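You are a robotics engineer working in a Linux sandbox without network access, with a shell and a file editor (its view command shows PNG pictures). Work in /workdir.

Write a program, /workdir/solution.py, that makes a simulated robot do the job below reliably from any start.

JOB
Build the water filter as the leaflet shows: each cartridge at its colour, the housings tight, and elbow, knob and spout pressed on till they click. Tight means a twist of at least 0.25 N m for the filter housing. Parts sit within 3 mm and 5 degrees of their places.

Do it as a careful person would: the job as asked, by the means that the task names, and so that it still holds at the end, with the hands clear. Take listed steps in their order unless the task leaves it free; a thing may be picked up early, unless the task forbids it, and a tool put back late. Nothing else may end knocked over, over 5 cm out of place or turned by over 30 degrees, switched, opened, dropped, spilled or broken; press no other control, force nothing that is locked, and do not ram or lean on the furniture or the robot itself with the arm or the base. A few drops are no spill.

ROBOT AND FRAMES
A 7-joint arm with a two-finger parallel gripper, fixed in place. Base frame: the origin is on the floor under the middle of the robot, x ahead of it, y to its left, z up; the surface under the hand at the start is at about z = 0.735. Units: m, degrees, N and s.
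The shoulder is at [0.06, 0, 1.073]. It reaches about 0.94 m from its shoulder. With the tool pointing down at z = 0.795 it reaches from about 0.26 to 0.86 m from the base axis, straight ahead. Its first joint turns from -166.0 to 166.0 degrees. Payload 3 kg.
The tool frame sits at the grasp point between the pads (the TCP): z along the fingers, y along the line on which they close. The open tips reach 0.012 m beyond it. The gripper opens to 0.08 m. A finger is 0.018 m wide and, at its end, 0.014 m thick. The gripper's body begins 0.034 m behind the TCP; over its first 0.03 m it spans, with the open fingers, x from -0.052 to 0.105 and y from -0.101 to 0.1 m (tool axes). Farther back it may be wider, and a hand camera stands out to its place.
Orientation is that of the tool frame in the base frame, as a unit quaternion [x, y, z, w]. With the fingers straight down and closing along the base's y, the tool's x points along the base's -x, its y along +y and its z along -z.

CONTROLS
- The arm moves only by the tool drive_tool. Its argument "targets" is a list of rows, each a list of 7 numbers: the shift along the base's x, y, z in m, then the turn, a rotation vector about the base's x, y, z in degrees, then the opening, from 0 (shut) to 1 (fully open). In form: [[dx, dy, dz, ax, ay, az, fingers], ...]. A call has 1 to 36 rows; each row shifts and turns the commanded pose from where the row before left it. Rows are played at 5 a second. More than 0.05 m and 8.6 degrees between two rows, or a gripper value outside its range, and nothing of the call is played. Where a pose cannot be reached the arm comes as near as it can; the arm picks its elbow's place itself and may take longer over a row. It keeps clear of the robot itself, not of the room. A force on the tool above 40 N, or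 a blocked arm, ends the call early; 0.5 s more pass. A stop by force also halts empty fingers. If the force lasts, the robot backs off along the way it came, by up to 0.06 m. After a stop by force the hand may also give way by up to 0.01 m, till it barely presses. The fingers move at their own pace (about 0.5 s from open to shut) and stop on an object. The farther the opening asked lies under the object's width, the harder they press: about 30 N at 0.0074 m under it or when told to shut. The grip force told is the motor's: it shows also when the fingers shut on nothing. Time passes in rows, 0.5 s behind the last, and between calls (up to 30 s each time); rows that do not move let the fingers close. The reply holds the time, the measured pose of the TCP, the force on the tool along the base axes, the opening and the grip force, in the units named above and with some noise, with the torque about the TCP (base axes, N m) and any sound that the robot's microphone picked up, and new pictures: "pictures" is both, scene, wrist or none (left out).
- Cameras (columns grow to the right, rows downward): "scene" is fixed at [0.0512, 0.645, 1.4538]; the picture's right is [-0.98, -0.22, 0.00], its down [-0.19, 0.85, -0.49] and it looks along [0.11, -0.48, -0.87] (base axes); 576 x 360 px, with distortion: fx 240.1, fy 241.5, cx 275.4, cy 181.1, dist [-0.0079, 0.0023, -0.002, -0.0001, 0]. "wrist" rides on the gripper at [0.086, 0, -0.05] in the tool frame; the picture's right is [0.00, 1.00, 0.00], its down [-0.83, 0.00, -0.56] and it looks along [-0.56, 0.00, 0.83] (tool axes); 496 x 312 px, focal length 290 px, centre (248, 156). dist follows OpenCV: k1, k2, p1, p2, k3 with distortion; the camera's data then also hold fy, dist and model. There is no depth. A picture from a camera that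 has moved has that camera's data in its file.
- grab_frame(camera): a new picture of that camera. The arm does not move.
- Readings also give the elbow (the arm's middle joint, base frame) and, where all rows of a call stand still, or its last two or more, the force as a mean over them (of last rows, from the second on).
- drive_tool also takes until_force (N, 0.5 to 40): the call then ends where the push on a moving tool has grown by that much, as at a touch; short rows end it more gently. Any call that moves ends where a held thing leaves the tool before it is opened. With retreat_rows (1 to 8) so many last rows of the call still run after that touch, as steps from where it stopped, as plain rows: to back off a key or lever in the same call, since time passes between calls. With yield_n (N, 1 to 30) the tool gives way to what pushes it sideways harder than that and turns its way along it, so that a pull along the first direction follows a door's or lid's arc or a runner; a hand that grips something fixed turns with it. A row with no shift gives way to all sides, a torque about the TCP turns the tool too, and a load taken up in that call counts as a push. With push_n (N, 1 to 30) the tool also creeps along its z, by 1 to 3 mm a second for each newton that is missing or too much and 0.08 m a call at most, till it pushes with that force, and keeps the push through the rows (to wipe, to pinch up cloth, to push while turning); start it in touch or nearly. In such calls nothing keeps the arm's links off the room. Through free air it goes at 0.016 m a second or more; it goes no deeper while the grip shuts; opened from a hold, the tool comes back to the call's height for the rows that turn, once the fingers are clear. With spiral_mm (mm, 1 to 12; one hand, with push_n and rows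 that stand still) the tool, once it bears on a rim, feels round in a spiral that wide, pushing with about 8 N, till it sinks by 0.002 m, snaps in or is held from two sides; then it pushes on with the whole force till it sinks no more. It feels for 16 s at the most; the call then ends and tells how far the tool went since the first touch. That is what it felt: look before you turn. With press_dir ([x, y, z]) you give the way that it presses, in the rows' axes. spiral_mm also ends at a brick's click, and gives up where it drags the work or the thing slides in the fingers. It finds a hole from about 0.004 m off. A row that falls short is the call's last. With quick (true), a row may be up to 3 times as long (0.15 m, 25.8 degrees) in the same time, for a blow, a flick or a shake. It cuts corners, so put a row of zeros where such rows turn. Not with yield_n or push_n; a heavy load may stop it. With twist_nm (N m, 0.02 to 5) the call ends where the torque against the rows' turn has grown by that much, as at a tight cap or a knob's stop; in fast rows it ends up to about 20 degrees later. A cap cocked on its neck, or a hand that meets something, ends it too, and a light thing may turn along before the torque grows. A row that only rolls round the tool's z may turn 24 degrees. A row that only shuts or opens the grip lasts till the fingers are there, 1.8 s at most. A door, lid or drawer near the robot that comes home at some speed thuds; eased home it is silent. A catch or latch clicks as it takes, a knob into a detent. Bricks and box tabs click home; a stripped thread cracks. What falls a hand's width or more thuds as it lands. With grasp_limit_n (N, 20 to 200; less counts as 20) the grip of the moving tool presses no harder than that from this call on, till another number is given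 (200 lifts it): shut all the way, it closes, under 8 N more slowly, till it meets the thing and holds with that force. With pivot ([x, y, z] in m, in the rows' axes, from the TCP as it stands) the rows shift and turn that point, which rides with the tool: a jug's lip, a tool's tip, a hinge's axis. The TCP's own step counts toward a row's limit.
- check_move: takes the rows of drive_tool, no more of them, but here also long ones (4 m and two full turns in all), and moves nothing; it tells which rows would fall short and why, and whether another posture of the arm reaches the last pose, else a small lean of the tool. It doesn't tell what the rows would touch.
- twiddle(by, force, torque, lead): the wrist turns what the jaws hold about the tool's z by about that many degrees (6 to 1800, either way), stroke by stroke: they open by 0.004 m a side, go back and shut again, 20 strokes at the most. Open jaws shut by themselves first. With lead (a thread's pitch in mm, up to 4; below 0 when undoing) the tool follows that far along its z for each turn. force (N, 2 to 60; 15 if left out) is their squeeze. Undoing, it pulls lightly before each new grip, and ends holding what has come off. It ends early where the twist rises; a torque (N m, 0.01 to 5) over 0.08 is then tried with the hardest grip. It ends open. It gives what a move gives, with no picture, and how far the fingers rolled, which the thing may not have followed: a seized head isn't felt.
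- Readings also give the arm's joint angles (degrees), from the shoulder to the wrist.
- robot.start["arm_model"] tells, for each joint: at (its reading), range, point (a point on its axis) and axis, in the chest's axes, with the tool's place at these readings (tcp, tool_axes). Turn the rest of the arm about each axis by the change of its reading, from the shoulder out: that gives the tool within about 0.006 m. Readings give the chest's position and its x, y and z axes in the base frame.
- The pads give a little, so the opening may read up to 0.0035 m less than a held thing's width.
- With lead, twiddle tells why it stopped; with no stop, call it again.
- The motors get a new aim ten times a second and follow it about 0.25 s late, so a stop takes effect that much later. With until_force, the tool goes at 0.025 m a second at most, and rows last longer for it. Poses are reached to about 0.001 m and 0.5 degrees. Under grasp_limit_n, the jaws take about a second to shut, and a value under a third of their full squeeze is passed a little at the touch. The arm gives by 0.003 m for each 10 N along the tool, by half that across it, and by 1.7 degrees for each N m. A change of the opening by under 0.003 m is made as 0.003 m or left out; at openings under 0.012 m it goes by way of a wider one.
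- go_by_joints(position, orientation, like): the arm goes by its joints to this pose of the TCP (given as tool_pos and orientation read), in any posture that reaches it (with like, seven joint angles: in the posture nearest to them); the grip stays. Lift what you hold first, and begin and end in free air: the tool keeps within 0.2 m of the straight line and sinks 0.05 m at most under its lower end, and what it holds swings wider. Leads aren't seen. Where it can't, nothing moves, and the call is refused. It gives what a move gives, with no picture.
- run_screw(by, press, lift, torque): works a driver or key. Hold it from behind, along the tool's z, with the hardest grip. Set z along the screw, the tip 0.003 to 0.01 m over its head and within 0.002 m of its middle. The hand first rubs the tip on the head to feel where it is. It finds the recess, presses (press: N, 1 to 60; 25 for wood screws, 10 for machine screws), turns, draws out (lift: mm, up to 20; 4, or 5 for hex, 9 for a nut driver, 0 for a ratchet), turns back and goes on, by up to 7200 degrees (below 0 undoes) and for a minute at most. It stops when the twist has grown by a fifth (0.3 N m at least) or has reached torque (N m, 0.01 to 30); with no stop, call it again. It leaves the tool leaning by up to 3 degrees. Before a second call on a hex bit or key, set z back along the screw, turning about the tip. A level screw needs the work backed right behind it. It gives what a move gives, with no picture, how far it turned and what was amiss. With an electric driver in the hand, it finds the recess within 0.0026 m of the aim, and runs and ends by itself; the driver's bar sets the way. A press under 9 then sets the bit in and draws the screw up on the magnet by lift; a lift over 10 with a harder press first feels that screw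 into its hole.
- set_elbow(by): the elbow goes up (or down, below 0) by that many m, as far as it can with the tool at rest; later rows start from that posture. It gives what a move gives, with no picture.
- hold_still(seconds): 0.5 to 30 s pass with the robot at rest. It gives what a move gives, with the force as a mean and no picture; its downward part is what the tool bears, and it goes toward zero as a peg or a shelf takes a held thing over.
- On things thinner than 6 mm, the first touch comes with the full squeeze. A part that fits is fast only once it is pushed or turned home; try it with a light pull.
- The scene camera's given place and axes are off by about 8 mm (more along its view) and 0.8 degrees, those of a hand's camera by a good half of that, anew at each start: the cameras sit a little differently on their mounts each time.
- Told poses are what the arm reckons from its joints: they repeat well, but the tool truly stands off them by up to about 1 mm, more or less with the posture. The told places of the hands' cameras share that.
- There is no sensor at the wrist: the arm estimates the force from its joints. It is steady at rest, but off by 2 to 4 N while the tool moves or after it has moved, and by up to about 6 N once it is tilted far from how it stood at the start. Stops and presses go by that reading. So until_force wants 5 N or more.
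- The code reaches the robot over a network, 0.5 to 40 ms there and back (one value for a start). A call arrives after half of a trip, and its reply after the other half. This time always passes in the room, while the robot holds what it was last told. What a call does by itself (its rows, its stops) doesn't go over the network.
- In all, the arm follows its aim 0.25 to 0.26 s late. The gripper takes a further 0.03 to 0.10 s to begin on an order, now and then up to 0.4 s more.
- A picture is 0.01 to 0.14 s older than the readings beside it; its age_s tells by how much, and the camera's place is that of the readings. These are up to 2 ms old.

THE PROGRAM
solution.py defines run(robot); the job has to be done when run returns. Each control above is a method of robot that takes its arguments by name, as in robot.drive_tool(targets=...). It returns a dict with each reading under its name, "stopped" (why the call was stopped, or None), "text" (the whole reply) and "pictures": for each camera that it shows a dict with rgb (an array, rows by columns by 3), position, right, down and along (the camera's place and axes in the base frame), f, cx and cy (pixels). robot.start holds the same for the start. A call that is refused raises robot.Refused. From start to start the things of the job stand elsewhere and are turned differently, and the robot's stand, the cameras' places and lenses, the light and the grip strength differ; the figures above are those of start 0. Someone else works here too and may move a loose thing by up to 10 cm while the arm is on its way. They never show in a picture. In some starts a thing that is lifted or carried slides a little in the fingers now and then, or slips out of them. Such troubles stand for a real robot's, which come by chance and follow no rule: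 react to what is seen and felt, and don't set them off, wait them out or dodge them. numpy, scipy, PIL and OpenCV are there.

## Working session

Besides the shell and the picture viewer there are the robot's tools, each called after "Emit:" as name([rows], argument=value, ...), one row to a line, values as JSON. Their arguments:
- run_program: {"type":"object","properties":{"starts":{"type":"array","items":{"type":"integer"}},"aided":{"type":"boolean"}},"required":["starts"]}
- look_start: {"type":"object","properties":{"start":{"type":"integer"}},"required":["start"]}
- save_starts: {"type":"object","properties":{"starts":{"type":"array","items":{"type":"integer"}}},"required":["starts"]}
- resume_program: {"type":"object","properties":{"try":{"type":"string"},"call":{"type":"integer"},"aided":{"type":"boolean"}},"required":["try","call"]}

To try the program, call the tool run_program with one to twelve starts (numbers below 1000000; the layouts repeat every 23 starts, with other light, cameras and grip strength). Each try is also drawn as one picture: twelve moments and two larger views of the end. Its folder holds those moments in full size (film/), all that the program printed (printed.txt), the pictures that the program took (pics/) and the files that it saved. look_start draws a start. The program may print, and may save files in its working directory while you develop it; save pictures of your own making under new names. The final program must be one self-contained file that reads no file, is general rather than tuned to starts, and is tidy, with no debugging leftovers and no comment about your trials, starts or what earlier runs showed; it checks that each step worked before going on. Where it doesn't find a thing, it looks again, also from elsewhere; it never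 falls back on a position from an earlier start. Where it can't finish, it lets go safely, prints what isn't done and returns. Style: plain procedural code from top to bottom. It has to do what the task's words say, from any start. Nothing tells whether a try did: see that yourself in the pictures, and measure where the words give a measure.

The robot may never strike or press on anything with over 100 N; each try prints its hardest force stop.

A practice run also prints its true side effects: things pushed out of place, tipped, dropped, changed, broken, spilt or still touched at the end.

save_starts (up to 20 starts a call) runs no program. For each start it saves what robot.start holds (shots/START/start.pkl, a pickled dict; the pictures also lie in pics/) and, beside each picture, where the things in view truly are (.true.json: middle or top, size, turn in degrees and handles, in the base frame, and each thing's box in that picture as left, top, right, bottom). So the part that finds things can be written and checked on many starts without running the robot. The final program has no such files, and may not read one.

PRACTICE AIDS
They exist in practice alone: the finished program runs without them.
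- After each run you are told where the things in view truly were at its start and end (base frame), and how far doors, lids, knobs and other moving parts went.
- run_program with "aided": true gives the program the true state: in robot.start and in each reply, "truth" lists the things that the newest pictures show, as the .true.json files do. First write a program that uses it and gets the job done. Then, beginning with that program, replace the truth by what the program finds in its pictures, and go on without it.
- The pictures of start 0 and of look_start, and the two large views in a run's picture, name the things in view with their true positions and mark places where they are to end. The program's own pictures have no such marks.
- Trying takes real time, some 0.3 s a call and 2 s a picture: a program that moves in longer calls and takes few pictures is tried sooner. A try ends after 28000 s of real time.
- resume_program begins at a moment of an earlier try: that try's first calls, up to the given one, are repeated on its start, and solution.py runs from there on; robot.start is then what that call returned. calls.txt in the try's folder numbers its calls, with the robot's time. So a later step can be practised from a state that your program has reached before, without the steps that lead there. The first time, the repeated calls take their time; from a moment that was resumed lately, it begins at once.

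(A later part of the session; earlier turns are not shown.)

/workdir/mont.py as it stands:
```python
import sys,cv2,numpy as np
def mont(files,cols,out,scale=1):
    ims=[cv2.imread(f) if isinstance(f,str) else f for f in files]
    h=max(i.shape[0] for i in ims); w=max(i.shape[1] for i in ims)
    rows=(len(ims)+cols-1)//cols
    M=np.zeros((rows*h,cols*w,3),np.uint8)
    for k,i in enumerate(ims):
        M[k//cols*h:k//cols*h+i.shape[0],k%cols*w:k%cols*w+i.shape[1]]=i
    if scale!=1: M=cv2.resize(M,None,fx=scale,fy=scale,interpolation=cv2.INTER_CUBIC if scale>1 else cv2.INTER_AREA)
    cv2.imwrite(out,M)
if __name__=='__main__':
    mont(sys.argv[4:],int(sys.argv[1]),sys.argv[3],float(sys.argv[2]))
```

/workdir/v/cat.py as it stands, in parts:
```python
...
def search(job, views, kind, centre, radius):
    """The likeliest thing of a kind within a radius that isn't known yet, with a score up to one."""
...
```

```bash
cd /workdir && ls runs | tail -8; ls runs/017_start2; sed -n 1,140p runs/017_start2/out.txt | cut -c1-220
```

```text
016_start15
016_start18
016_start2
016_start20
016_start4
016_start9
017_start2
018_start2
calls.txt
film
film.png
job1128.pkl
job1289.pkl
job1449.pkl
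job149.pkl
job201.pkl
job273.pkl
job318.pkl
job368.pkl
job417.pkl
job547.pkl
job586.pkl
job723.pkl
job75.pkl
job761.pkl
job965.pkl
log.pkl
out.txt
pics
printed.txt
solution.py
   find_again seal 25 [0.73, 0.73] moved [-0.05 -0.39  0.4 ]
[75 p15] ('seal', -90.0, 0) at [567. 387. 762.] err [-0.66  0.15  0.08] yaw 51.6 cost 1.8 tilt 0 h 4 yaw 0 direct
   still_there 0.85 0.58 [-0.09 -0.15  0.04]
   gripped 36.3 2.6
   check_base 0.73 [ 0.42  0.6  -0.16] [-0.  -0.   0.2]
   lower 27.8 [-0.26 -0.18] [-1.9, 1.1, -1.3] 
   measure_grip 0.7 [-0.48 -0.22  2.73] [ 0.1   0.45 -0.  ]
   check_base 0.7 [ 0.3   0.24 -0.2 ] [-0.   -0.    0.02]
   lower 16.9 [0.45 0.19] [-1.4, 0.5, -0.9] stopped in row 9: the force on the tool changed by as much as was asked; the commanded pose now lies on the row's line, as far along as the tool got
   lower 18.0 [0.04 0.39] [0.2, 0.3, -1.0] stopped in row 5: the force on the tool changed by as much as was asked; the commanded pose now lies on the row's line, as far along as the tool got
   lower 18.1 [ 0.31 -0.18] [-1.5, 1.3, -1.6] stopped in row 5: the force on the tool changed by as much as was asked; the commanded pose now lies on the row's line, as far along as the tool got
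   lower 17.7 [ 0.41 -0.38] [-1.9, 0.9, -1.1] stopped in row 5: the force on the tool changed by as much as was asked; the commanded pose now lies on the row's line, as far along as the tool got
   lower 10.6 [ 0.31 -0.71] [-1.3, 2.3, 1.2] 
   check_base 0.97 [-0.75 -0.73  0.08] [ 0.    0.   -0.23]
   seated 0.83 0.48 [-0.16  0.34 -0.32] [ 0.14 -0.7   0.  ]
   find_again seal 25 [0.76, 0.78] moved [0.18 0.05 0.29]
[149 p23] ('seal', 0.0, 0) at [443. 512. 762.] err [-0.79 -0.18 -0.03] yaw 54.6 cost 2.0 tilt 0 h 3 yaw 0 direct
   still_there 0.96 0.63 [-0.12 -0.11 -0.06]
   gripped 35.1 2.3
   check_base 0.9 [ 0.49  0.49 -0.14] [-0.    0.   -0.03]
   lower 28.1 [0.36 0.12] [0.3, 0.8, -0.1] 
   measure_grip 0.57 [-2.88  0.04  2.3 ] [0.07 0.67 0.  ]
   check_base 0.96 [ 0.02  0.02 -0.04] [-0.    0.    0.03]
   lower 10.2 [ 0.15 -0.23] [-0.4, 0.5, -1.2] 
   check_base 0.95 [-0.38 -0.3   0.1 ] [ 0. -0. -0.]
   seated 0.81 0.46 [-0.64 -1.05 -0.4 ] [-0.34 -1.18 -0.03]
   find_again seal 25 [0.74, 0.77] moved [-0.39 -0.71  0.43]
[201 p31] ('seal', 90.0, 0) at [505. 449. 762.] err [-0.17 -0.09  0.09] yaw 54.7 cost 1.9 tilt -5 h 4 yaw 0 direct
   still_there 0.85 0.56 [-0.09 -0.21  0.09]
   gripped 34.3 2.3
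   check_base 0.75 [-0.09 -0.59 -0.1 ] [ 0.    0.   -0.05]
   lower 27.6 [-0.61  0.72] [-2.3, 0.4, -0.7] 
   measure_grip 0.31 [-0.66 -0.3  -0.44] [-0.2   0.43  0.02]
   check_base 0.8 [ 1.42  0.28 -0.09] [ 0.    0.   -0.22]
   lower 17.7 [ 0.02 -0.04] [-0.8, 1.1, -0.5] stopped in row 7: the force on the tool changed by as much as was asked; the commanded pose now lies on the row's line, as far along as the tool got
   lower 15.0 [-0.27  0.15] [-1.3, 2.0, -0.2] stopped in row 5: the force on the tool changed by as much as was asked; the commanded pose now lies on the row's line, as far along as the tool got
   lower 16.5 [-0.12 -0.05] [-1.8, -0.9, 0.0] stopped in row 4: the force on the tool changed by as much as was asked; the commanded pose now lies on the row's line, as far along as the tool got
   lower 16.3 [ 0.08 -0.44] [-0.1, -1.6, -0.6] stopped in row 5: the force on the tool changed by as much as was asked; the commanded pose now lies on the row's line, as far along as the tool got
   lower 11.7 [-0.07 -0.25] [4.3, 0.5, 1.0] 
   check_base 0.89 [-1.63 -0.19  0.15] [ 0.   -0.    0.14]
   seated 0.58 0.35 [-0.14  0.26  6.65] [0.84 3.97 0.11]
   find_again sediment 25 [0.46, 0.46] moved [-0.   -0.05  0.28]
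[273 p39] ('sediment', -90.0, 0) at [842. 135. 784.] err [-0.53  1.07  0.43] yaw 98.9 cost 0.1 tilt -10 h 79 yaw 0 direct
   still_there 0.87 0.38 [ 0.02 -0.42  0.07]
   gripped 33.1 43.4
   measure_grip 0.9 [-3.18  0.04 -2.67] [ 0.02 -1.38 -0.  ]
   check_base 0.97 [-0.3  -0.16  0.02] [0.   0.   0.04]
   lower 4.1 [1.47 0.65] [-0.8, 0.8, -0.1] stopped in row 17: the force on the tool changed by as much as was asked; the commanded pose now lies on the row's line, as far along as the tool got
   check_base 0.97 [ 0.34  0.33 -0.03] [0.  0.  0.1]
   seated 0.86 0.16 [ 0.12 -0.41  0.67] [ 0.2  -0.32 -0.  ]
   find_again carbon 25 [0.47, 0.48] moved [-0.11 -0.01  0.23]
[318 p46] ('carbon', 0.0, 0) at [729. 206. 796.] err [-0.75  0.78  0.23] yaw 114.4 cost 0.1 tilt -0 h 79 yaw 0 direct
   still_there 0.96 0.32 [ 0.29 -0.29  0.18]
   gripped 33.5 43.0
   measure_grip 1.0 [-0.35 -0.32  0.74] [0.03 0.72 0.  ]
   check_base 1.0 [ 0.05  0.19 -0.03] [ 0.    0.   -0.11]
   lower -0.2 [0.44 0.06] [-0.6, 1.9, 0.4] stopped in row 18: the force on the tool changed by as much as was asked; the commanded pose now lies on the row's line, as far along as the tool got
   check_base 0.92 [-0.06 -0.21  0.05] [0.   0.   0.06]
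   seated 0.92 0.32 [0.49 0.26 0.38] [ 0.2  -0.13 -0.  ]
   find_again mineral 25 [0.41, 0.42] moved [ 0.06 -0.07  0.1 ]
[368 p53] ('mineral', 90.0, 0) at [680. 110. 784.] err [-0.05  0.63  0.31] yaw 36.3 cost 0.4 tilt 10 h 79 yaw 0 direct
   still_there 0.74 0.31 [ 0.03 -0.21 -0.06]
   gripped 33.5 42.8
   measure_grip 0.93 [-0.23  0.54  0.29] [-0.04  0.7  -0.01]
   check_base 0.98 [-0.3   0.33  0.05] [-0.   -0.   -0.06]
   lower -0.2 [-0.32  0.12] [-3.1, 0.5, -1.5] stopped in row 19: the force on the tool changed by as much as was asked; the commanded pose now lies on the row's line, as far along as the tool got
   check_base 0.95 [ 0.12 -0.46  0.07] [ 0. -0. -0.]
   seated 0.95 0.38 [0.38 0.08 0.63] [-0.03 -0.25 -0.  ]
   find_again housing 25 [0.4, 0.41] moved [-0.18 -0.15  0.23]
[417 p60] ('housing', -90.0, 0) at [420. 616. 808.] err [-0.89  0.24  0.53] yaw 42.0 cost 0.1 tilt -5 h 103 yaw 0 direct
   still_there 0.88 0.38 [ 0.21  0.18 -0.03]
   gripped 53.0 42.8
   measure_grip 0.8 [-0.63  0.71 -1.16] [-0.05  0.11  0.01]
   check_base 0.96 [ 0.22 -0.21  0.  ] [0.   0.   0.04]
   lower 22.2 [ 1.4  -0.12] [-1.2, 0.5, -1.9] 
   measure_grip 0.76 [ 0.33 -0.22 -0.46] [ 0.17  0.38 -0.02]
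   check_base 0.94 [-0.34 -0.06  0.01] [0.   0.   0.05]
   lower 10.5 [0.45 0.25] [1.1, 2.9, -1.7] stopped in row 9: the force on the tool changed by as much as was asked; the commanded pose now lies on the row's line, as far along as the tool got
   stroke -190 -330 [ 0.  0. -1.]
   turned 140 torque -0.05 [-0.24, 0.06, -0.21] [-1.1, 1.6, 0.8] 
   turned 280 torque 0.07 [-0.05, -0.03, -0.19] [1.0, 0.0, 2.3] 
   turned 420 torque -0.13 [-0.37, -0.19, -0.18] [-1.8, 1.6, 0.0] 
   turned 560 torque -0.17 [-0.12, -0.01, -0.04] [1.3, 1.0, -0.5] 
   turned 700 torque -0.16 [-0.52, 0.33, -0.12] [1.5, 3.0, 0.8] 
   turned 840 torque -0.24 [-0.3, -0.08, -0.12] [-4.3, -2.3, -3.5] 
   turned 980 torque -0.22 [0.09, -0.03, -0.15] [-0.9, 0.6, -7.4] 
   turned 1087 torque -0.06 [-0.14, -0.21, -0.57] [-1.2, 2.4, -0.8] stopped in row 9: the torque grew by the amount asked; the commanded pose is now the measured one
   check_base 0.86 [ 0.86  1.27 -0.  ] [-0.    0.   -0.06]
   seated 0.79 0.18 [0.63 1.03 1.27] [ 0.5  -0.34  0.01]
   find_again housing 25 [0.46, 0.46] moved [0.43 0.44 1.12]
[547 p68] ('housing', 0.0, 0) at [321. 566. 774.] err [ 0.14 -0.25 -0.29] yaw -176.1 cost 5.1 tilt -50 h 95 yaw 0 stop [164. 517. 735.] up 1.00
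   still_there 0.84 0.34 [-1.69  0.08 -4.07]
   gripped 51.5 43.2
   measure_grip 0.75 [-0.9  -0.22 -0.26] [ 0.06  0.07 -0.06]
   lower 8.3 [-0.03 -0.54] [-0.1, -0.6, -2.2] 
   lower 1.6 [ 0.02 -0.36] [0.1, -1.0, -2.3] stopped in row 6: the force on the tool changed by as much as was asked; the commanded pose now lies on the row's line, as far along as the tool got
   find_again housing 25 [0.37, 0.35] moved [ 0.54 -0.17 -1.28]
[586 p73] ('housing', 0.0, 0) at [164. 517. 796.] err [-0.72 -0.47  0.32] yaw 17.5 cost 0.4 tilt 10 h 103 yaw 0 direct
   still_there 0.76 0.27 [0.13 0.67 0.04]
   gripped 51.9 42.9
   measure_grip 0.86 [-0.76  0.26  0.26] [ 0.05 -0.33  0.01]
   check_base 0.87 [-0.3   0.19  0.04] [ 0.  -0.  -0.2]
   lower 21.5 [ 0.   -0.47] [-2.8, 1.8, -2.3] 
   measure_grip 0.78 [-0.03 -0.12  0.39] [0.18 0.59 0.03]
   check_base 0.89 [-0.18 -0.05  0.03] [-0.    0.   -0.13]
   lower 8.0 [-0.14  0.02] [-0.7, 2.1, -1.6] stopped in row 9: the force on the tool changed by as much as was asked; the commanded pose now lies on the row's line, as far along as the tool got
   stroke -200 -340 [ 0.  0. -1.]
   turned 140 torque -0.15 [-0.37, -0.12, -0.08] [1.0, 1.0, -0.9] 
   turned 280 torque -0.33 [-0.29, 0.03, -0.16] [-0.7, -1.4, 1.4] 
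   turned 420 torque -0.21 [0.11, 0.02, -0.12] [2.7, -3.0, -0.6] 
   turned 560 torque -0.12 [-0.18, -0.01, -0.14] [2.2, 0.2, 0.4] 
   turned 700 torque -0.2 [-0.15, -0.24, -0.18] [-0.6, -1.7, 2.4] 
   turned 840 torque -0.18 [-0.39, -0.17, -0.01] [3.5, 2.2, -3.2] 
   turned 980 torque -0.12 [0.02, -0.06, -0.19] [1.6, 0.7, -1.8] 
   turned 1087 torque -0.19 [-0.31, -0.24, -0.32] [-2.6, -0.4, -2.5] stopped in row 8: the torque grew by the amount asked; the commanded pose is now the measured one
   turned 1089 torque -0.23 [-0.22, -0.23, -0.88] [-1.3, 1.9, -0.9] stopped in row 2: the torque grew by the amount asked; the commanded pose is now the measured one
   check_base 0.87 [ 0.55 -0.3  -0.01] [-0.   -0.    0.13]
   seated 0.86 0.21 [-0.38 -0.44  0.98] [-0.08  0.11 -0.  ]
   find_again housing 25 [0.47, 0.46] moved [-0.59  0.19  0.79]
[723 p81] ('housing', 90.0, 0) at [365. 786. 768.] err [-0.53 -0.68  0.29] yaw 160.8 cost 5.1 tilt 60 h 94 yaw 0 stop [164. 517. 735.] up 1.00
   still_there 0.81 0.32 [-0.74  1.31 -0.39]
   gripped 51.9 42.8
   measure_grip 0.0 [0. 0. 0.] [0. 0. 0.]
   lower 7.5 [-0.38 -0.47] [-1.8, 2.9, -2.0] 
   lower 0.6 [ 0.13 -0.45] [-1.5, 1.6, -1.0] stopped in row 6: the force on the tool changed by as much as was asked; the commanded pose now lies on the row's line, as far along as the tool got
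   find_again housing 25 [0.34, 0.35] moved [-0.24  0.01  0.12]
[761 p86] ('housing', 90.0, 0) at [163. 517. 796.] err [-0.56 -0.31  0.71] yaw -3.2 cost 0.4 tilt 15 h 103 yaw 0 direct
   still_there 0.77 0.24 [0.23 0.56 0.02]
   gripped 52.3 42.6
   measure_grip 0.83 [-0.65 -0.08  0.75] [0.08 0.03 0.02]
   check_base 0.9 [-0.24  0.19 -0.  ] [ 0.   -0.    0.04]
   lower 22.0 [0.34 0.65] [-3.7, 1.4, -2.5] 
   measure_grip 0.84 [ 0.1  -0.23  0.03] [0.04 0.27 0.01]
   check_base 1.0 [-0.22 -0.11  0.  ] [ 0.    0.   -0.11]
   lower 8.7 [0.45 0.34] [-3.1, -2.6, -0.3] stopped in row 9: the force on the tool changed by as much as was asked; the commanded pose now lies on the row's line, as far along as the tool got
   stroke -210 -350 [ 0.07  0.   -1.  ]
   turned 140 torque -0.18 [0.1, 0.09, -0.18] [3.2, -1.7, 1.3] 
   find_again housing 25 [0.08, 0.19] moved [ 0.39 -0.78 -0.01]
   find_again housing 200 [0.04, 0.14] moved [ 0.66 -0.24  0.03]
   find_again housing 40 [0.04, 0.2] moved [ 0.52 -0.62  0.04]
```

```bash
cd /workdir && sed -n 55,135p runs/017_start2/trace.txt | cut -c1-230; cat rj.py off.py see.py
```

```text
from off import *
def runjob(run,call=None):
    run='/workdir/runs/'+run; V=load(run)
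    fs=sorted(glob.glob(run+'/job*.pkl'),key=lambda f:int(f.split('job')[-1][:-4]))
    def at(c):
        f=[f for f in fs if int(f.split('job')[-1][:-4])<=c][-1]; job=pickle.load(open(f,'rb'))
        for t in job['things']:
            old=t['shape']; t['shape']=S.SHAPES[t['kind']]+[dict({'rounding':0},**p) for p in old[len(S.SHAPES[t['kind']]):]]
        job['survey']=V[:12]; return job
    return V,at
def crop(im,c,w,h): return cv2.getRectSubPix(im,(w,h),tuple(map(float,c)))
def draw(job,v,things,zoom=3):
    im=cv2.resize((v['rgb'][:,:,::-1]*255).astype(np.uint8),None,fx=zoom,fy=zoom,interpolation=cv2.INTER_CUBIC); cam=S.camera_of(job,v)
    for th,col in zip(things,[(0,255,0),(0,0,255),(255,0,255)]*3):
        P,_=S.visible_outline(th,S.solids_of([o for o in things if o is not th]),v,cam)
        for q in (S.project(v,cam,P)+.5)*zoom-.5: cv2.circle(im,tuple(np.round(q*8).astype(int)),10,col,-1,cv2.LINE_AA,3)
    return im
import glob,pickle,os,types,numpy as np,cv2,time
np.set_printoptions(precision=2,suppress=True,linewidth=200)
S=types.ModuleType('S'); src=''.join(open(f).read() for f in sorted(glob.glob('/workdir/src/[0-9]*.py')))
open('/workdir/v/cat.py','w').write(src); exec(compile(src,'/workdir/v/cat.py','exec'),S.__dict__)
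SURV=sorted(glob.glob('/workdir/runs/01[56]_*'),key=lambda r:int(r.split('start')[1]))
def load(run):
    L=pickle.load(open(run+'/log.pkl','rb'))
    V=[]
    for l in L:
        v=S.read_picture(dict(l,gripper_width=l['width'])); v['log']=l; V.append(v)
    return V
def truths(V):
    T={}
    for v in V:
        for t in v['log']['truth']: T[(t['name'],tuple(t['centre']) if 'housing' in t['name'] else 0)]=t
    return list(T.values())
def job_of(run,V):
    f=run+'/mount.npy'; job={}
    if os.path.exists(f): job['mount']=np.load(f)
    else: S.calibrate(job,V[:12])
    return job

KIND={'filter base':'base','housing seal':'seal','sediment cartridge':'sediment','carbon cartridge':'carbon','mineral cartridge':'mineral','filter housing':'housing','spout':'spout','tap knob':'knob','inlet elbow':'elbow','seal rest':'rest','walnut pastry board':'board','spout stand':'stand'}
MID={'base':(0,0,36),'seal':(0,0,3),'sediment':(0,0,49),'carbon':(0,0,49),'mineral':(0,0,49),'housing':(0,0,61),'spout':(0,-31,85.5),'knob':(0,0,9.5),'elbow':(-5.5,0,16),'rest':(0,0,6),'board':(0,0,-6),'stand':(0,0,15)}
def true_thing(t):
    k=KIND[t['name']]; R=S.turn(z=t['yaw'])@(S.turn(y=t['tilt']) if k!='spout' else S.turn(x=t['tilt']))
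    return S.new_thing(k,S.shift(*np.array(t['centre'])*1000)@R@S.shift(*-np.array(MID[k])))
def true_things(V): return [true_thing(t) for t in truths(V) if t['name'] in KIND]
def centre(th): return S.carry(th['pose'],MID[th['kind']])
def overlay(job,v,things,zoom=2,crop=None):
    im=cv2.resize((v['rgb'][:,:,::-1]*255).astype(np.uint8),None,fx=zoom,fy=zoom,interpolation=cv2.INTER_CUBIC); cam=S.camera_of(job,v)
    for th in things:
        P,_=S.visible_outline(th,S.solids_of([o for o in job['things'] if o is not th and o['kind']!='board']),v,cam)
        for q in (S.project(v,cam,P)+.5)*zoom-.5: cv2.circle(im,tuple(np.round(q*8).astype(int)),7,(0,255,0),-1,cv2.LINE_AA,3)
    if crop:
        c=S.project(v,cam,centre(things[0]))*zoom; im=cv2.getRectSubPix(im,(crop,crop),tuple(c))
    return cv2.rotate(im,cv2.ROTATE_180)
from mont import mont
# see.py RUN cols scale idx...  (pictures by log index, rotated so fingers are on top)
import sys,pickle,cv2,numpy as np
from mont import mont
L=pickle.load(open('runs/'+sys.argv[1]+'/log.pkl','rb')); ims=[]
for k in map(int,sys.argv[4:]):
    im=np.ascontiguousarray(np.asarray(L[k]['pictures']['wrist']['rgb'])[:,:,::-1]); cv2.putText(im,f"{k} c{L[k]['call']}",(5,15),0,.5,(0,0,255),1); ims.append(im)
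mont(ims,int(sys.argv[2]),'v/a.png',float(sys.argv[3]))sed: can't read runs/017_start2/trace.txt: No such file or directory
```

```bash
cd /workdir && ls runs/018_start2; cat runs/018_start2/out.txt | cut -c1-220 | head -60; sed -n 1,70p runs/018_start2/trace.txt | cut -c1-230
```

```text
calls.txt
film
film.png
job1136.pkl
job1293.pkl
job1460.pkl
job776.pkl
job978.pkl
log.pkl
out.txt
pics
printed.txt
solution.py
trace.txt
   find_again housing 25 [0.34, 0.34] moved [ 0.24 -0.16  0.14]
[776 p3] ('housing', 90.0, 0) at [164. 517. 796.] err [-0.32 -0.46  0.86] yaw -3.0 cost 0.4 tilt 15 h 103 yaw 0 direct
   still_there 0.51 0.16 [-0.2   1.71  0.03]
   gripped 52.3 42.7
   measure_grip 0.74 [-0.42  0.42  0.04] [-0.12 -0.64 -0.03]
   check_base 0.93 [-0.33  0.4  -0.  ] [-0.   -0.   -0.03]
   lower 21.6 [0.03 1.51] [1.2, 2.0, -1.5] 
   measure_grip 0.75 [-0.02  0.03  0.54] [0.05 1.02 0.02]
   check_base 1.0 [-0.27 -0.03 -0.01] [ 0.    0.   -0.04]
   lower 9.2 [0.06 0.21] [-5.5, -0.8, -1.0] stopped in row 8: the force on the tool changed by as much as was asked; the commanded pose now lies on the row's line, as far along as the tool got
   stroke -210 -350 [ 0.07  0.   -1.  ]
   find_again housing 25 [0.07, 0.2] moved [ 0.89 -0.74  0.09]
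   find_again housing 200 [0.03, 0.15] moved [ 0.86 -0.36  0.13]
   find_again housing 40 [0.04, 0.18] moved [ 0.85 -0.56  0.13]
   find_again housing 700 [0.07, 0.23] moved [ 0.85 -0.49  0.12]
   find_again housing 40 [0.03, 0.17] moved [ 0.78 -0.56  0.26]
   find_again housing 900 [0.16, 0.18] moved [ 0.51 -0.21  0.21]
   find_again housing 40 [0.04, 0.19] moved [ 0.75 -0.65  0.04]
[978 p39] ('housing', 90.0, 0) at [713. 433. 857.] err [-1.01  0.99  0.28] yaw 3.9 NO PLAN
   find_again housing 25 [0.07, 0.2] moved [ 0.79 -0.75  0.05]
   find_again housing 200 [0.04, 0.15] moved [ 0.99 -0.22  0.14]
   find_again housing 40 [0.04, 0.18] moved [ 0.95 -0.42  0.17]
   find_again housing 700 [0.07, 0.23] moved [ 0.65 -0.31  0.14]
   find_again housing 40 [0.04, 0.17] moved [ 0.71 -0.52  0.18]
   find_again housing 900 [0.14, 0.19] moved [ 0.79 -0.03  0.26]
   find_again housing 40 [0.05, 0.21] moved [ 0.65 -0.63  0.05]
[1136 p72] ('housing', 90.0, 0) at [713. 433. 857.] err [-1.01  0.99  0.28] yaw 3.9 NO PLAN
   find_again housing 25 [0.07, 0.2] moved [ 0.91 -0.88  0.04]
   find_again housing 200 [0.04, 0.16] moved [ 0.92 -0.46  0.08]
   find_again housing 40 [0.04, 0.18] moved [ 0.74 -0.47  0.23]
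   find_again housing 700 [0.07, 0.24] moved [ 0.67 -0.39  0.26]
   find_again housing 40 [0.04, 0.18] moved [ 0.86 -0.72  0.21]
   find_again housing 900 [0.15, 0.18] moved [ 0.79 -0.15  0.18]
   find_again housing 40 [0.05, 0.21] moved [ 0.97 -0.7   0.03]
[1293 p105] ('housing', 90.0, 0) at [713. 433. 857.] err [-1.01  0.99  0.28] yaw 3.9 NO PLAN
   find_again housing 25 [0.08, 0.2] moved [ 0.74 -0.75  0.13]
   find_again housing 200 [0.04, 0.16] moved [ 0.72 -0.29  0.16]
   find_again housing 40 [0.04, 0.18] moved [ 0.82 -0.32  0.06]
   find_again housing 700 [0.07, 0.23] moved [ 0.58 -0.31  0.18]
   find_again housing 40 [0.05, 0.18] moved [ 0.75 -0.72  0.12]
   find_again housing 900 [0.12, 0.16] moved [ 0.67 -0.09  0.18]
   find_again housing 40 [0.05, 0.21] moved [ 0.76 -0.73  0.09]
[1460 p138] ('housing', 90.0, 0) at [713. 433. 857.] err [-1.01  0.99  0.28] yaw 3.9 NO PLAN
Not done: housing, elbow, knob, spout
762 9r d[ 29.9 -56.2  20. ] a[ 13.5  -8.6 -44.5] o74  -> p[210.6 547.7 930.8] q[  11   38   69  117  -38   59 -114] f[-1.8, 1.2, -1.0] w73.7 g0.1  
763 1r d[0.2 0.6 0.1] a[-0.   0.3  0. ] o74  -> p[210.7 548.9 931.5] q[  11   38   69  117  -38   59 -115] f[-2.3, 1.2, -1.8] w73.7 g0.1  
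764 1r d[ 0.1 -0.6 -0.6] a[ 0.1  0.4 -0.1] o74  -> p[211.7 548.1 930.6] q[  11   38   69  116  -37   59 -115] f[-2.0, 0.5, -2.6] w73.7 g0.1  
765 1r d[-0.9  0.2  0.3] a[ 0.3 -0.3  0. ] o74  -> p[209.9 547.7 931.4] q[  10   38   69  117  -38   58 -115] f[-3.2, 1.7, -2.1] w73.7 g0.1  
766 1r d[0. 0. 0.] a[0. 0. 0.] o74 {'pictures': 'wrist'} -> p[209.9 547.8 931.2] q[  10   38   69  117  -38   58 -115] f[-3.1, 1.4, -2.3] w73.7 g0.0  
767 22r d[-44.4 -63.7   7.5] a[  -6.2  -12.7 -119.4] o74  -> p[165.6 484.4 939.2] q[ 18   8  60 134 -11  46  -8] f[-1.1, -0.5, -3.0] w73.7 g0.2  
768 1r d[-0.1 -0.3 -0.5] a[-0.3 -0.1  0. ] o74  -> p[165.5 484.6 939.1] q[ 18   8  60 133 -12  47  -7] f[-1.4, -0.2, -3.0] w73.7 g0.1  
769 1r d[ 0.  -0.5 -0.4] a[ 0.5  0.  -0.1] o74  -> p[165.3 483.3 938.1] q[ 18   8  60 134 -11  46  -8] f[-2.3, 0.6, -3.3] w73.7 g0.0  
770 1r d[0.2 0.8 0.6] a[-0.3 -0.1 -0.1] o74  -> p[165.6 484.4 939.2] q[ 18   8  60 134 -12  47  -7] f[-1.5, 1.7, -2.8] w73.7 g0.0  
771 1r d[0. 0. 0.] a[0. 0. 0.] o74 {'pictures': 'wrist'} -> p[165.6 484.2 939.1] q[ 18   8  60 134 -12  47  -7] f[-1.5, 1.8, -2.8] w73.7 g0.2  
772 14r d[-56.1  14.3  -8.2] a[ 10.1  -6.5 -74.6] o74  -> p[109.6 498.5 930.8] q[ 33   6  52 138 -16  37  79] f[1.4, 1.4, -2.4] w73.7 g0.1  
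773 1r d[-0.1 -0.   0.1] a[-0.3 -0.1 -0. ] o74  -> p[109.6 498.5 930.8] q[ 33   6  52 138 -16  37  79] f[1.4, 1.4, -2.4] w73.7 g0.1  
774 1r d[-0.1 -0.   0.1] a[-0.3 -0.1 -0. ] o74  -> p[109.5 498.7 930.9] q[ 33   6  52 137 -17  38  79] f[1.0, 0.9, -1.2] w73.7 g0.0  
775 1r d[-0.  -0.2 -0. ] a[ 0.4  0.1 -0.1] o74  -> p[109.5 498.6 930.6] q[ 33   6  52 138 -16  37  79] f[1.1, 1.1, -0.9] w73.7 g0.0  
776 1r d[0. 0. 0.] a[0. 0. 0.] o74 {'pictures': 'wrist'} -> p[109.5 498.8 930.7] q[ 33   6  52 138 -16  37  79] f[1.5, 1.4, -0.5] w73.7 g0.1  
777 1r d[0. 0. 0.] a[0. 0. 0.] o74  -> p[109.5 498.8 930.7] q[ 33   6  52 138 -16  37  79] f[1.4, 1.4, -0.5] w73.7 g0.1  
778 13r d[ 54.   17.9 -41.7] a[-19.2  14.6  62.6] o74  -> p[163.8 516.1 889.8] q[ 28  30  53 118 -28  62  16] f[-1.1, 1.1, -2.4] w73.7 g0.1  
779 1r d[-0.3  0.6 -0.8] a[0.1 0.1 0.1] o74  -> p[163.5 517.  888.8] q[ 29  30  53 118 -28  62  16] f[-1.8, 0.3, -1.8] w73.7 g0.0  
780 1r d[-0.  -0.3  0.2] a[0.1 0.1 0.1] o74  -> p[163.3 517.  889.1] q[ 28  30  54 118 -28  62  16] f[-1.5, 1.6, -2.9] w73.7 g0.1  
781 1r d[ 0.2 -0.3 -0.1] a[-0.2 -0.3 -0.3] o74  -> p[163.5 516.5 888.9] q[ 29  30  53 118 -28  62  16] f[-1.2, 1.7, -2.0] w73.7 g0.1  
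782 1r d[0. 0. 0.] a[0. 0. 0.] o74 {'pictures': 'wrist'} -> p[163.4 516.5 888.9] q[ 29  30  53 118 -28  62  16] f[-1.2, 1.8, -1.9] w73.7 g0.0  
783 13r d[  0.2   0.1 -50. ] a[ 0.1  0.1 -0.2] o74 {'until_force': 7.0} -> p[163.1 516.6 839.5] q[ 32  36  48 118 -33  58  19] f[0.4, 1.0, -2.4] w73.7 g0.2  
784 1r d[0. 0. 0.] a[0. 0. 0.] o53  -> p[163.2 516.6 839.7] q[ 32  36  48 118 -33  58  19] f[0.7, 1.0, -2.3] w53.0 g0.1  
785 1r d[0. 0. 0.] a[0. 0. 0.] o0  -> p[163.2 516.6 839.7] q[ 32  36  48 118 -33  58  19] f[0.6, 1.1, -2.5] w52.3 g42.7  
786 4r d[ 0.  0. 32.] a[0. 0. 0.] o0  -> p[163.7 516.1 871.8] q[ 29  33  52 119 -30  61  18] f[-1.5, 1.2, -4.3] w52.3 g43.6  
787 30r d[550.3 -84.2 140.9] a[ 4.4 -6.4 81.8] o0  -> p[ 713.4  432.4 1012.5] q[   7   53   51   65  -54   73 -109] f[-1.2, 2.1, -3.2] w52.3 g43.0  
788 1r d[ 0.6 -0.5  0.2] a[-0.  -0.3 -0.1] o0  -> p[ 714.   431.6 1013.9] q[   7   53   51   65  -54   73 -108] f[-0.7, 1.4, -1.4] w52.3 g43.1  
789 1r d[-0.   0.3 -1.2] a[ 0.3  0.2 -0.1] o0  -> p[ 713.8  432.1 1012.3] q[   7   53   51   65  -54   73 -108] f[-0.3, 1.3, -2.1] w52.3 g42.4  
790 1r d[ 0.2 -0.2  0.4] a[ 0.1 -0.1  0.3] o0  -> p[ 714.2  431.7 1011.9] q[   7   53   51   65  -54   73 -109] f[-0.5, 1.2, -2.9] w52.3 g43.0  
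791 1r d[0. 0. 0.] a[0. 0. 0.] o0 {'pictures': 'wrist'} -> p[ 714.1  431.9 1012.2] q[   7   53   51   65  -54   73 -109] f[-0.5, 1.1, -2.9] w52.3 g42.8  
792 1r d[-1.1  0.8  0.7] a[ 0.1 -0.8 -0.2] o0  -> p[ 713.1  432.4 1013.2] q[   6   53   51   66  -54   72 -108] f[-1.2, 1.7, -3.6] w52.3 g43.3  
793 1r d[-0.1  0.3 -0.3] a[-0.2  0.1  0.2] o0  -> p[ 713.1  432.5 1013. ] q[   6   53   51   66  -54   72 -108] f[-1.1, 1.8, -3.6] w52.3 g43.1  
794 1r d[-0.1  0.2 -0.1] a[-0.2  0.1  0.2] o0  -> p[ 713.5  433.3 1012.6] q[   7   53   50   65  -54   73 -108] f[-0.4, 3.0, -3.4] w52.3 g42.9  
795 25r d[ -0.5  -0.6 -99.7] a[ 0.2 -0.2 -0.4] o0 {'until_force': 7.0} -> p[712.8 433.8 912.5] q[   7   58   46   70  -57   63 -104] f[1.2, 2.0, -1.5] w52.3 g42.8  
796 1r d[0. 0. 0.] a[0. 0. 0.] o0 {'pictures': 'wrist'} -> p[712.7 433.7 912.5] q[   7   58   46   70  -57   63 -104] f[1.1, 1.9, -1.5] w52.3 g43.2  
797 1r d[ 1.6 -1.4  0.9] a[-0.   1.   0.1] o0  -> p[714.2 431.9 913.5] q[   7   58   46   69  -57   64 -104] f[-0.5, 3.0, -2.5] w52.3 g43.3  
798 1r d[ 0.1  0.4 -0.1] a[0.1 0.3 0.2] o0  -> p[714.4 431.8 913.1] q[   7   58   46   69  -56   64 -105] f[-0.3, 2.8, -1.7] w52.3 g42.8  
799 1r d[-0.1  0.5  0.3] a[-0.1 -0.2 -0.3] o0  -> p[715.  433.1 913.6] q[   8   58   46   69  -57   64 -104] f[0.0, 3.1, -2.5] w52.3 g43.3  
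800 1r d[-0.7 -0.8 -0. ] a[0.1 0.3 0.1] o0  -> p[713.6 432.2 913.7] q[   7   58   46   69  -56   64 -105] f[-1.1, 2.6, -2.6] w52.3 g43.0  
801 1r d[ 0.7  0.1 -0.1] a[-0.1 -0.1  0.2] o0  -> p[714.5 432.  913.2] q[   7   58   46   69  -56   64 -105] f[-1.7, 2.7, -2.2] w52.3 g42.7  
802 1r d[-0.2  0.3  0.4] a[-0.1 -0.2  0.1] o0  -> p[714.4 431.8 913.9] q[   7   58   46   69  -56   64 -105] f[-2.1, 2.7, -2.2] w52.3 g43.0  
803 9r d[ -0.1   0.5 -17.5] a[-0.1 -0.2 -0.3] o0 {'until_force': 7.0} -> p[713.7 432.6 900.6] q[   8   59   45   70  -57   62 -104] f[-5.5, -0.8, -1.0] w52.3 g42.9 stopped in row 8: the force on the tool changed by as much as was 
804 1r d[0. 0. 0.] a[0. 0. 0.] o74  -> p[714.  433.5 900.5] q[   8   59   45   69  -57   63 -104] f[-2.6, 1.8, -1.8] w74.1 g0.1  
805 5r d[ 0.1  0.2 49.1] a[0. 0. 0.] o74  -> p[714.1 433.2 949.8] q[   8   56   46   68  -54   67 -106] f[-0.6, 1.1, -1.1] w74.1 g0.1  
806 1r d[0. 0. 0.] a[0. 0. 0.] o62  -> p[714.2 433.2 949.9] q[   8   56   46   68  -54   67 -106] f[-0.7, 1.0, -1.2] w62.0 g0.1  
807 13r d[-0.9 -0.5  0.2] a[ 15.2  15.4 -58.9] o62  -> p[713.2 433.5 950.1] q[ 10  60  44  55 -34  74 -59] f[-0.2, 0.2, -1.0] w62.0 g0.1  
808 1r d[ 0.1 -0.8 -0. ] a[-0.3  0.1  0.2] o62  -> p[713.7 432.4 950.3] q[ 11  60  44  54 -34  75 -60] f[-1.7, 0.5, -2.1] w62.0 g0.1  
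809 1r d[-0.4  0.3 -0.2] a[ 0.2 -0.2  0.2] o62  -> p[713.  432.5 949.4] q[  9  61  46  55 -37  75 -59] f[-1.2, -1.1, -3.4] w62.0 g0.1  
810 1r d[0.3 0.2 0.7] a[ 0.1  0.2 -0.2] o62  -> p[712.6 433.2 950.5] q[ 10  61  46  55 -37  75 -59] f[-2.0, -0.2, -2.1] w62.0 g0.0  
811 11r d[  0.7  -0.5 -51.4] a[ 0.1  0.2 -0.2] o62 {'until_force': 7.0} -> p[713.9 433.2 898.7] q[ 10  64  44  57 -38  70 -58] f[-1.4, -0.5, -1.8] w62.0 g0.0  
812 1r d[-0.6 -0.5  0.4] a[-0.1  0.   0.2] o62  -> p[713.3 432.2 899.8] q[  9  64  44  57 -38  70 -58] f[-1.3, 0.2, -3.0] w62.0 g0.1  
813 1r d[ 0.   0.5 -0.7] a[-0.2  0.1  0. ] o62  -> p[713.4 432.  898.7] q[ 10  64  44  56 -38  71 -58] f[-1.6, 0.6, -2.1] w62.0 g0.0  
814 1r d[-0.1  0.7  0.4] a[ 0.3 -0.3  0.2] o62  -> p[713.2 434.2 899.5] q[ 10  64  44  57 -38  70 -59] f[0.6, 1.0, -2.2] w62.0 g0.0  
815 1r d[0. 0. 0.] a[0. 0. 0.] o62  -> p[713.4 433.8 899.2] q[ 10  64  44  57 -38  70 -59] f[0.6, 1.1, -2.2] w62.0 g0.1  
816 5r d[ 0.  0. 50.] a[0. 0. 0.] o62  -> p[713.5 433.5 948.9] q[ 10  61  45  55 -36  75 -60] f[0.0, 2.9, -3.1] w62.0 g0.1  
817 7r d[  11.2 -189.5   92.9] a[ 16.2   2.7 -11.5] o62  -> p[ 724.9  243.9 1042.8] q[-29  44  61  86 -20  63 -64] f[-0.9, 1.7, -1.5] w62.0 g0.1  
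818 1r d[-0.2  0.1 -1. ] a[-0.2 -0.1  0.1] o62  -> p[ 724.5  243.9 1041.1] q[-29  44  61  86 -20  63 -64] f[0.2, 0.9, -2.2] w62.0 g0.1  
819 1r d[0.2 0.1 0.7] a[0.4 0.1 0. ] o62  -> p[ 724.6  244.2 1042.2] q[-29  44  61  87 -20  62 -64] f[0.6, 1.4, -3.1] w62.0 g0.1  
820 1r d[ 0.1 -0.2 -0.4] a[-0.1  0.1  0. ] o62  -> p[ 724.9  244.3 1041.2] q[-29  44  61  86 -20  63 -64] f[0.2, 2.1, -3.1] w62.0 g0.1  
821 1r d[0. 0. 0.] a[0. 0. 0.] o62 {'pictures': 'wrist'} -> p[ 725.2  244.3 1041.6] q[-29  44  61  86 -20  63 -64] f[0.0, 2.5, -3.7] w62.0 g0.0  
822 17r d[-184.4  178.    16. ] a[-10.5  -2.1 -89.5] o62  -> p[ 540.2  422.3 1057.7] q[  4  14  42 110 -26  50  56] f[-0.8, 0.5, -3.3] w62.0 g0.0  
823 1r d[ 0.6  0.  -0.1] a[0.2 0.1 0.1] o62  -> p[ 542.   421.6 1057.6] q[  3  14  43 110 -26  50  56] f[-1.9, 2.0, -2.9] w62.0 g0.0  
824 1r d[-1.2  0.7  0. ] a[-0.3 -0.   0. ] o62  -> p[ 540.1  422.3 1057.5] q[  4  14  43 110 -26  51  56] f[-0.8, 2.0, -2.4] w62.0 g0.0  
825 1r d[0.7 0.  0.1] a[ 0.1 -0.3  0.1] o62  -> p[ 540.9  423.2 1057.7] q[  4  14  42 110 -26  50  56] f[-1.3, 0.5, -1.6] w62.0 g0.0  
826 1r d[0. 0. 0.] a[0. 0. 0.] o62 {'pictures': 'wrist'} -> p[ 540.9  423.  1057.6] q[  4  14  42 110 -26  50  56] f[-1.3, 0.5, -1.7] w62.0 g0.1  
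827 9r d[120.8  55.3 -71.6] a[  1.2   5.6 -44.9] o62  -> p[661.4 478.3 986.1] q[ 25  49  28  61 -33  75  94] f[-1.6, 3.2, -3.4] w62.0 g0.1  
828 1r d[ 0.3  0.  -0.1] a[-0.  -0.3 -0. ] o62  -> p[662.2 478.  986.2] q[ 25  49  28  61 -33  74  94] f[-0.8, 3.0, -3.0] w62.0 g0.0  
829 1r d[-0.5  0.3 -0.2] a[ 0.2  0.2 -0. ] o62  -> p[661.2 478.2 986.3] q[ 25  49  28  61 -33  75  94] f[-1.3, 1.9, -3.4] w62.0 g0.1  
830 1r d[ 0.5  0.1 -0.3] a[ 0.  -0.2 -0.2] o62  -> p[662.5 478.  985.1] q[ 24  49  28  62 -33  74  94] f[-1.6, 2.8, -3.0] w62.0 g0.0  
831 1r d[0. 0. 0.] a[0. 0. 0.] o62 {'pictures': 'wrist'} -> p[662.  478.2 985. ] q[ 24  49  28  62 -33  74  94] f[-1.5, 3.0, -3.1] w62.0 g0.1  
```

```bash
cd /workdir && head -c 1500 runs/017_start2/calls.txt; cat > t_cmd.py <<'E'
import re,numpy as np
np.set_printoptions(precision=2,suppress=True)
c=None;E=[]
for l in open('runs/018_start2/trace.txt'):
    d=np.array(re.search(r'd\[(.*?)\]',l).group(1).split(),float); p=np.array(re.search(r'p\[(.*?)\]',l).group(1).split(),float)
    if c is None or 'stopped' in l: c=p.copy(); continue
    c=c+d; E.append(np.r_[int(l.split()[0]),int(l.split()[1][:-1]),p-c])
E=np.array(E)
for a in range(0,len(E),40): e=E[a:a+40]; print(int(e[0,0]),e[:,2:].mean(0),e[:,2:].std(0), e[e[:,1]>3,2:].std(0))
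E
python3 t_cmd.py
```

```text
1 3.1 s drive_tool
2 3.9 s drive_tool
3 4.6 s drive_tool
4 5.3 s drive_tool
5 6.1 s drive_tool
6 9.1 s drive_tool
7 9.8 s drive_tool
8 10.6 s drive_tool
9 11.3 s drive_tool
10 12.0 s drive_tool
11 15.0 s drive_tool
12 15.7 s drive_tool
13 16.4 s drive_tool
14 17.2 s drive_tool
15 17.9 s drive_tool
16 20.9 s drive_tool
17 21.7 s drive_tool
18 22.4 s drive_tool
19 23.1 s drive_tool
20 23.9 s drive_tool
21 27.6 s drive_tool
22 28.3 s drive_tool
23 29.1 s drive_tool
24 29.8 s drive_tool
25 30.5 s drive_tool
26 32.2 s drive_tool
27 33.0 s drive_tool
28 33.7 s drive_tool
29 34.4 s drive_tool
30 35.2 s drive_tool
31 39.1 s drive_tool
32 39.8 s drive_tool
33 40.6 s drive_tool
34 41.4 s drive_tool
35 42.1 s drive_tool
36 45.2 s drive_tool
37 46.0 s drive_tool
38 46.9 s drive_tool
39 47.6 s drive_tool
40 49.3 s drive_tool
41 50.0 s drive_tool
42 50.8 s drive_tool
43 51.5 s drive_tool
44 52.2 s drive_tool
45 54.0 s drive_tool
46 54.7 s drive_tool
47 55.4 s drive_tool
48 56.2 s drive_tool
49 56.9 s drive_tool
50 60.8 s drive_tool
51 61.6 s drive_tool
52 62.3 s drive_tool
53 63.0 s drive_tool
54 63.7 s drive_tool
55 65.9 s drive_tool
56 66.6 s drive_tool
57 67.3 s drive_tool
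58 68.1 s drive_tool
59 68.8 s drive_tool
60 86.2 s drive_tool
61 86.9 s drive_tool
62 87.6 s drive_tool
63 88.4 s drive_tool
64 89.1 s drive_tool
65 93.0 s drive_tool
66 93.8 s drive_tool
67 94.5 s drive_tool
68 95.2 s drive_tool
69 96.0 s drive_tool
70 103.7 s drive_tool
71 104.5 s drive_tool
72 105.2 s drive_tool
7763 [-0.03  0.33  1.76] [0.29 0.41 0.74] [0.27 0.49 0.48]
804 [0.71 1.24 0.37] [0.37 0.37 0.38] [0.27 0.39 0.4 ]
844 [0.81 1.46 0.59] [0.32 0.27 0.47] [0.23 0.24 0.45]
884 [0.93 1.32 0.16] [0.32 0.33 0.41] [0.38 0.27 0.38]
924 [0.86 1.4  0.5 ] [0.31 0.22 0.3 ] [0.35 0.28 0.29]
964 [0.93 1.49 0.66] [0.38 0.32 0.37] [0.47 0.39 0.4 ]
1004 [1.05 1.62 1.12] [0.3  0.31 0.38] [0.21 0.3  0.38]
1044 [0.8  1.74 0.78] [0.36 0.34 0.43] [0.34 0.28 0.5 ]
1084 [ 0.56  1.71 -0.03] [0.28 0.35 0.47] [0.24 0.27 0.49]
1124 [ 0.81  1.25 -1.26] [0.27 0.54 0.77] [0.21 0.58 0.75]
1164 [ 0.74  0.93 -0.94] [0.33 0.28 1.03] [0.4  0.22 0.97]
1204 [1.06 1.38 0.42] [0.3  0.3  0.44] [0.29 0.31 0.35]
1244 [1.31 1.83 0.3 ] [0.3  0.33 0.31] [0.25 0.24 0.27]
1284 [1.47 1.49 0.03] [0.33 0.39 0.35] [0.42 0.32 0.41]
1324 [ 1.11  1.97 -0.05] [0.35 0.37 0.58] [0.35 0.35 0.59]
1364 [0.99 2.01 0.66] [0.3  0.42 0.37] [0.22 0.44 0.36]
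1404 [1.07 2.12 0.88] [0.34 0.38 0.38] [0.25 0.32 0.26]
1444 [1.13 2.33 0.78] [0.35 0.26 0.46] [0.29 0.22 0.67]
```

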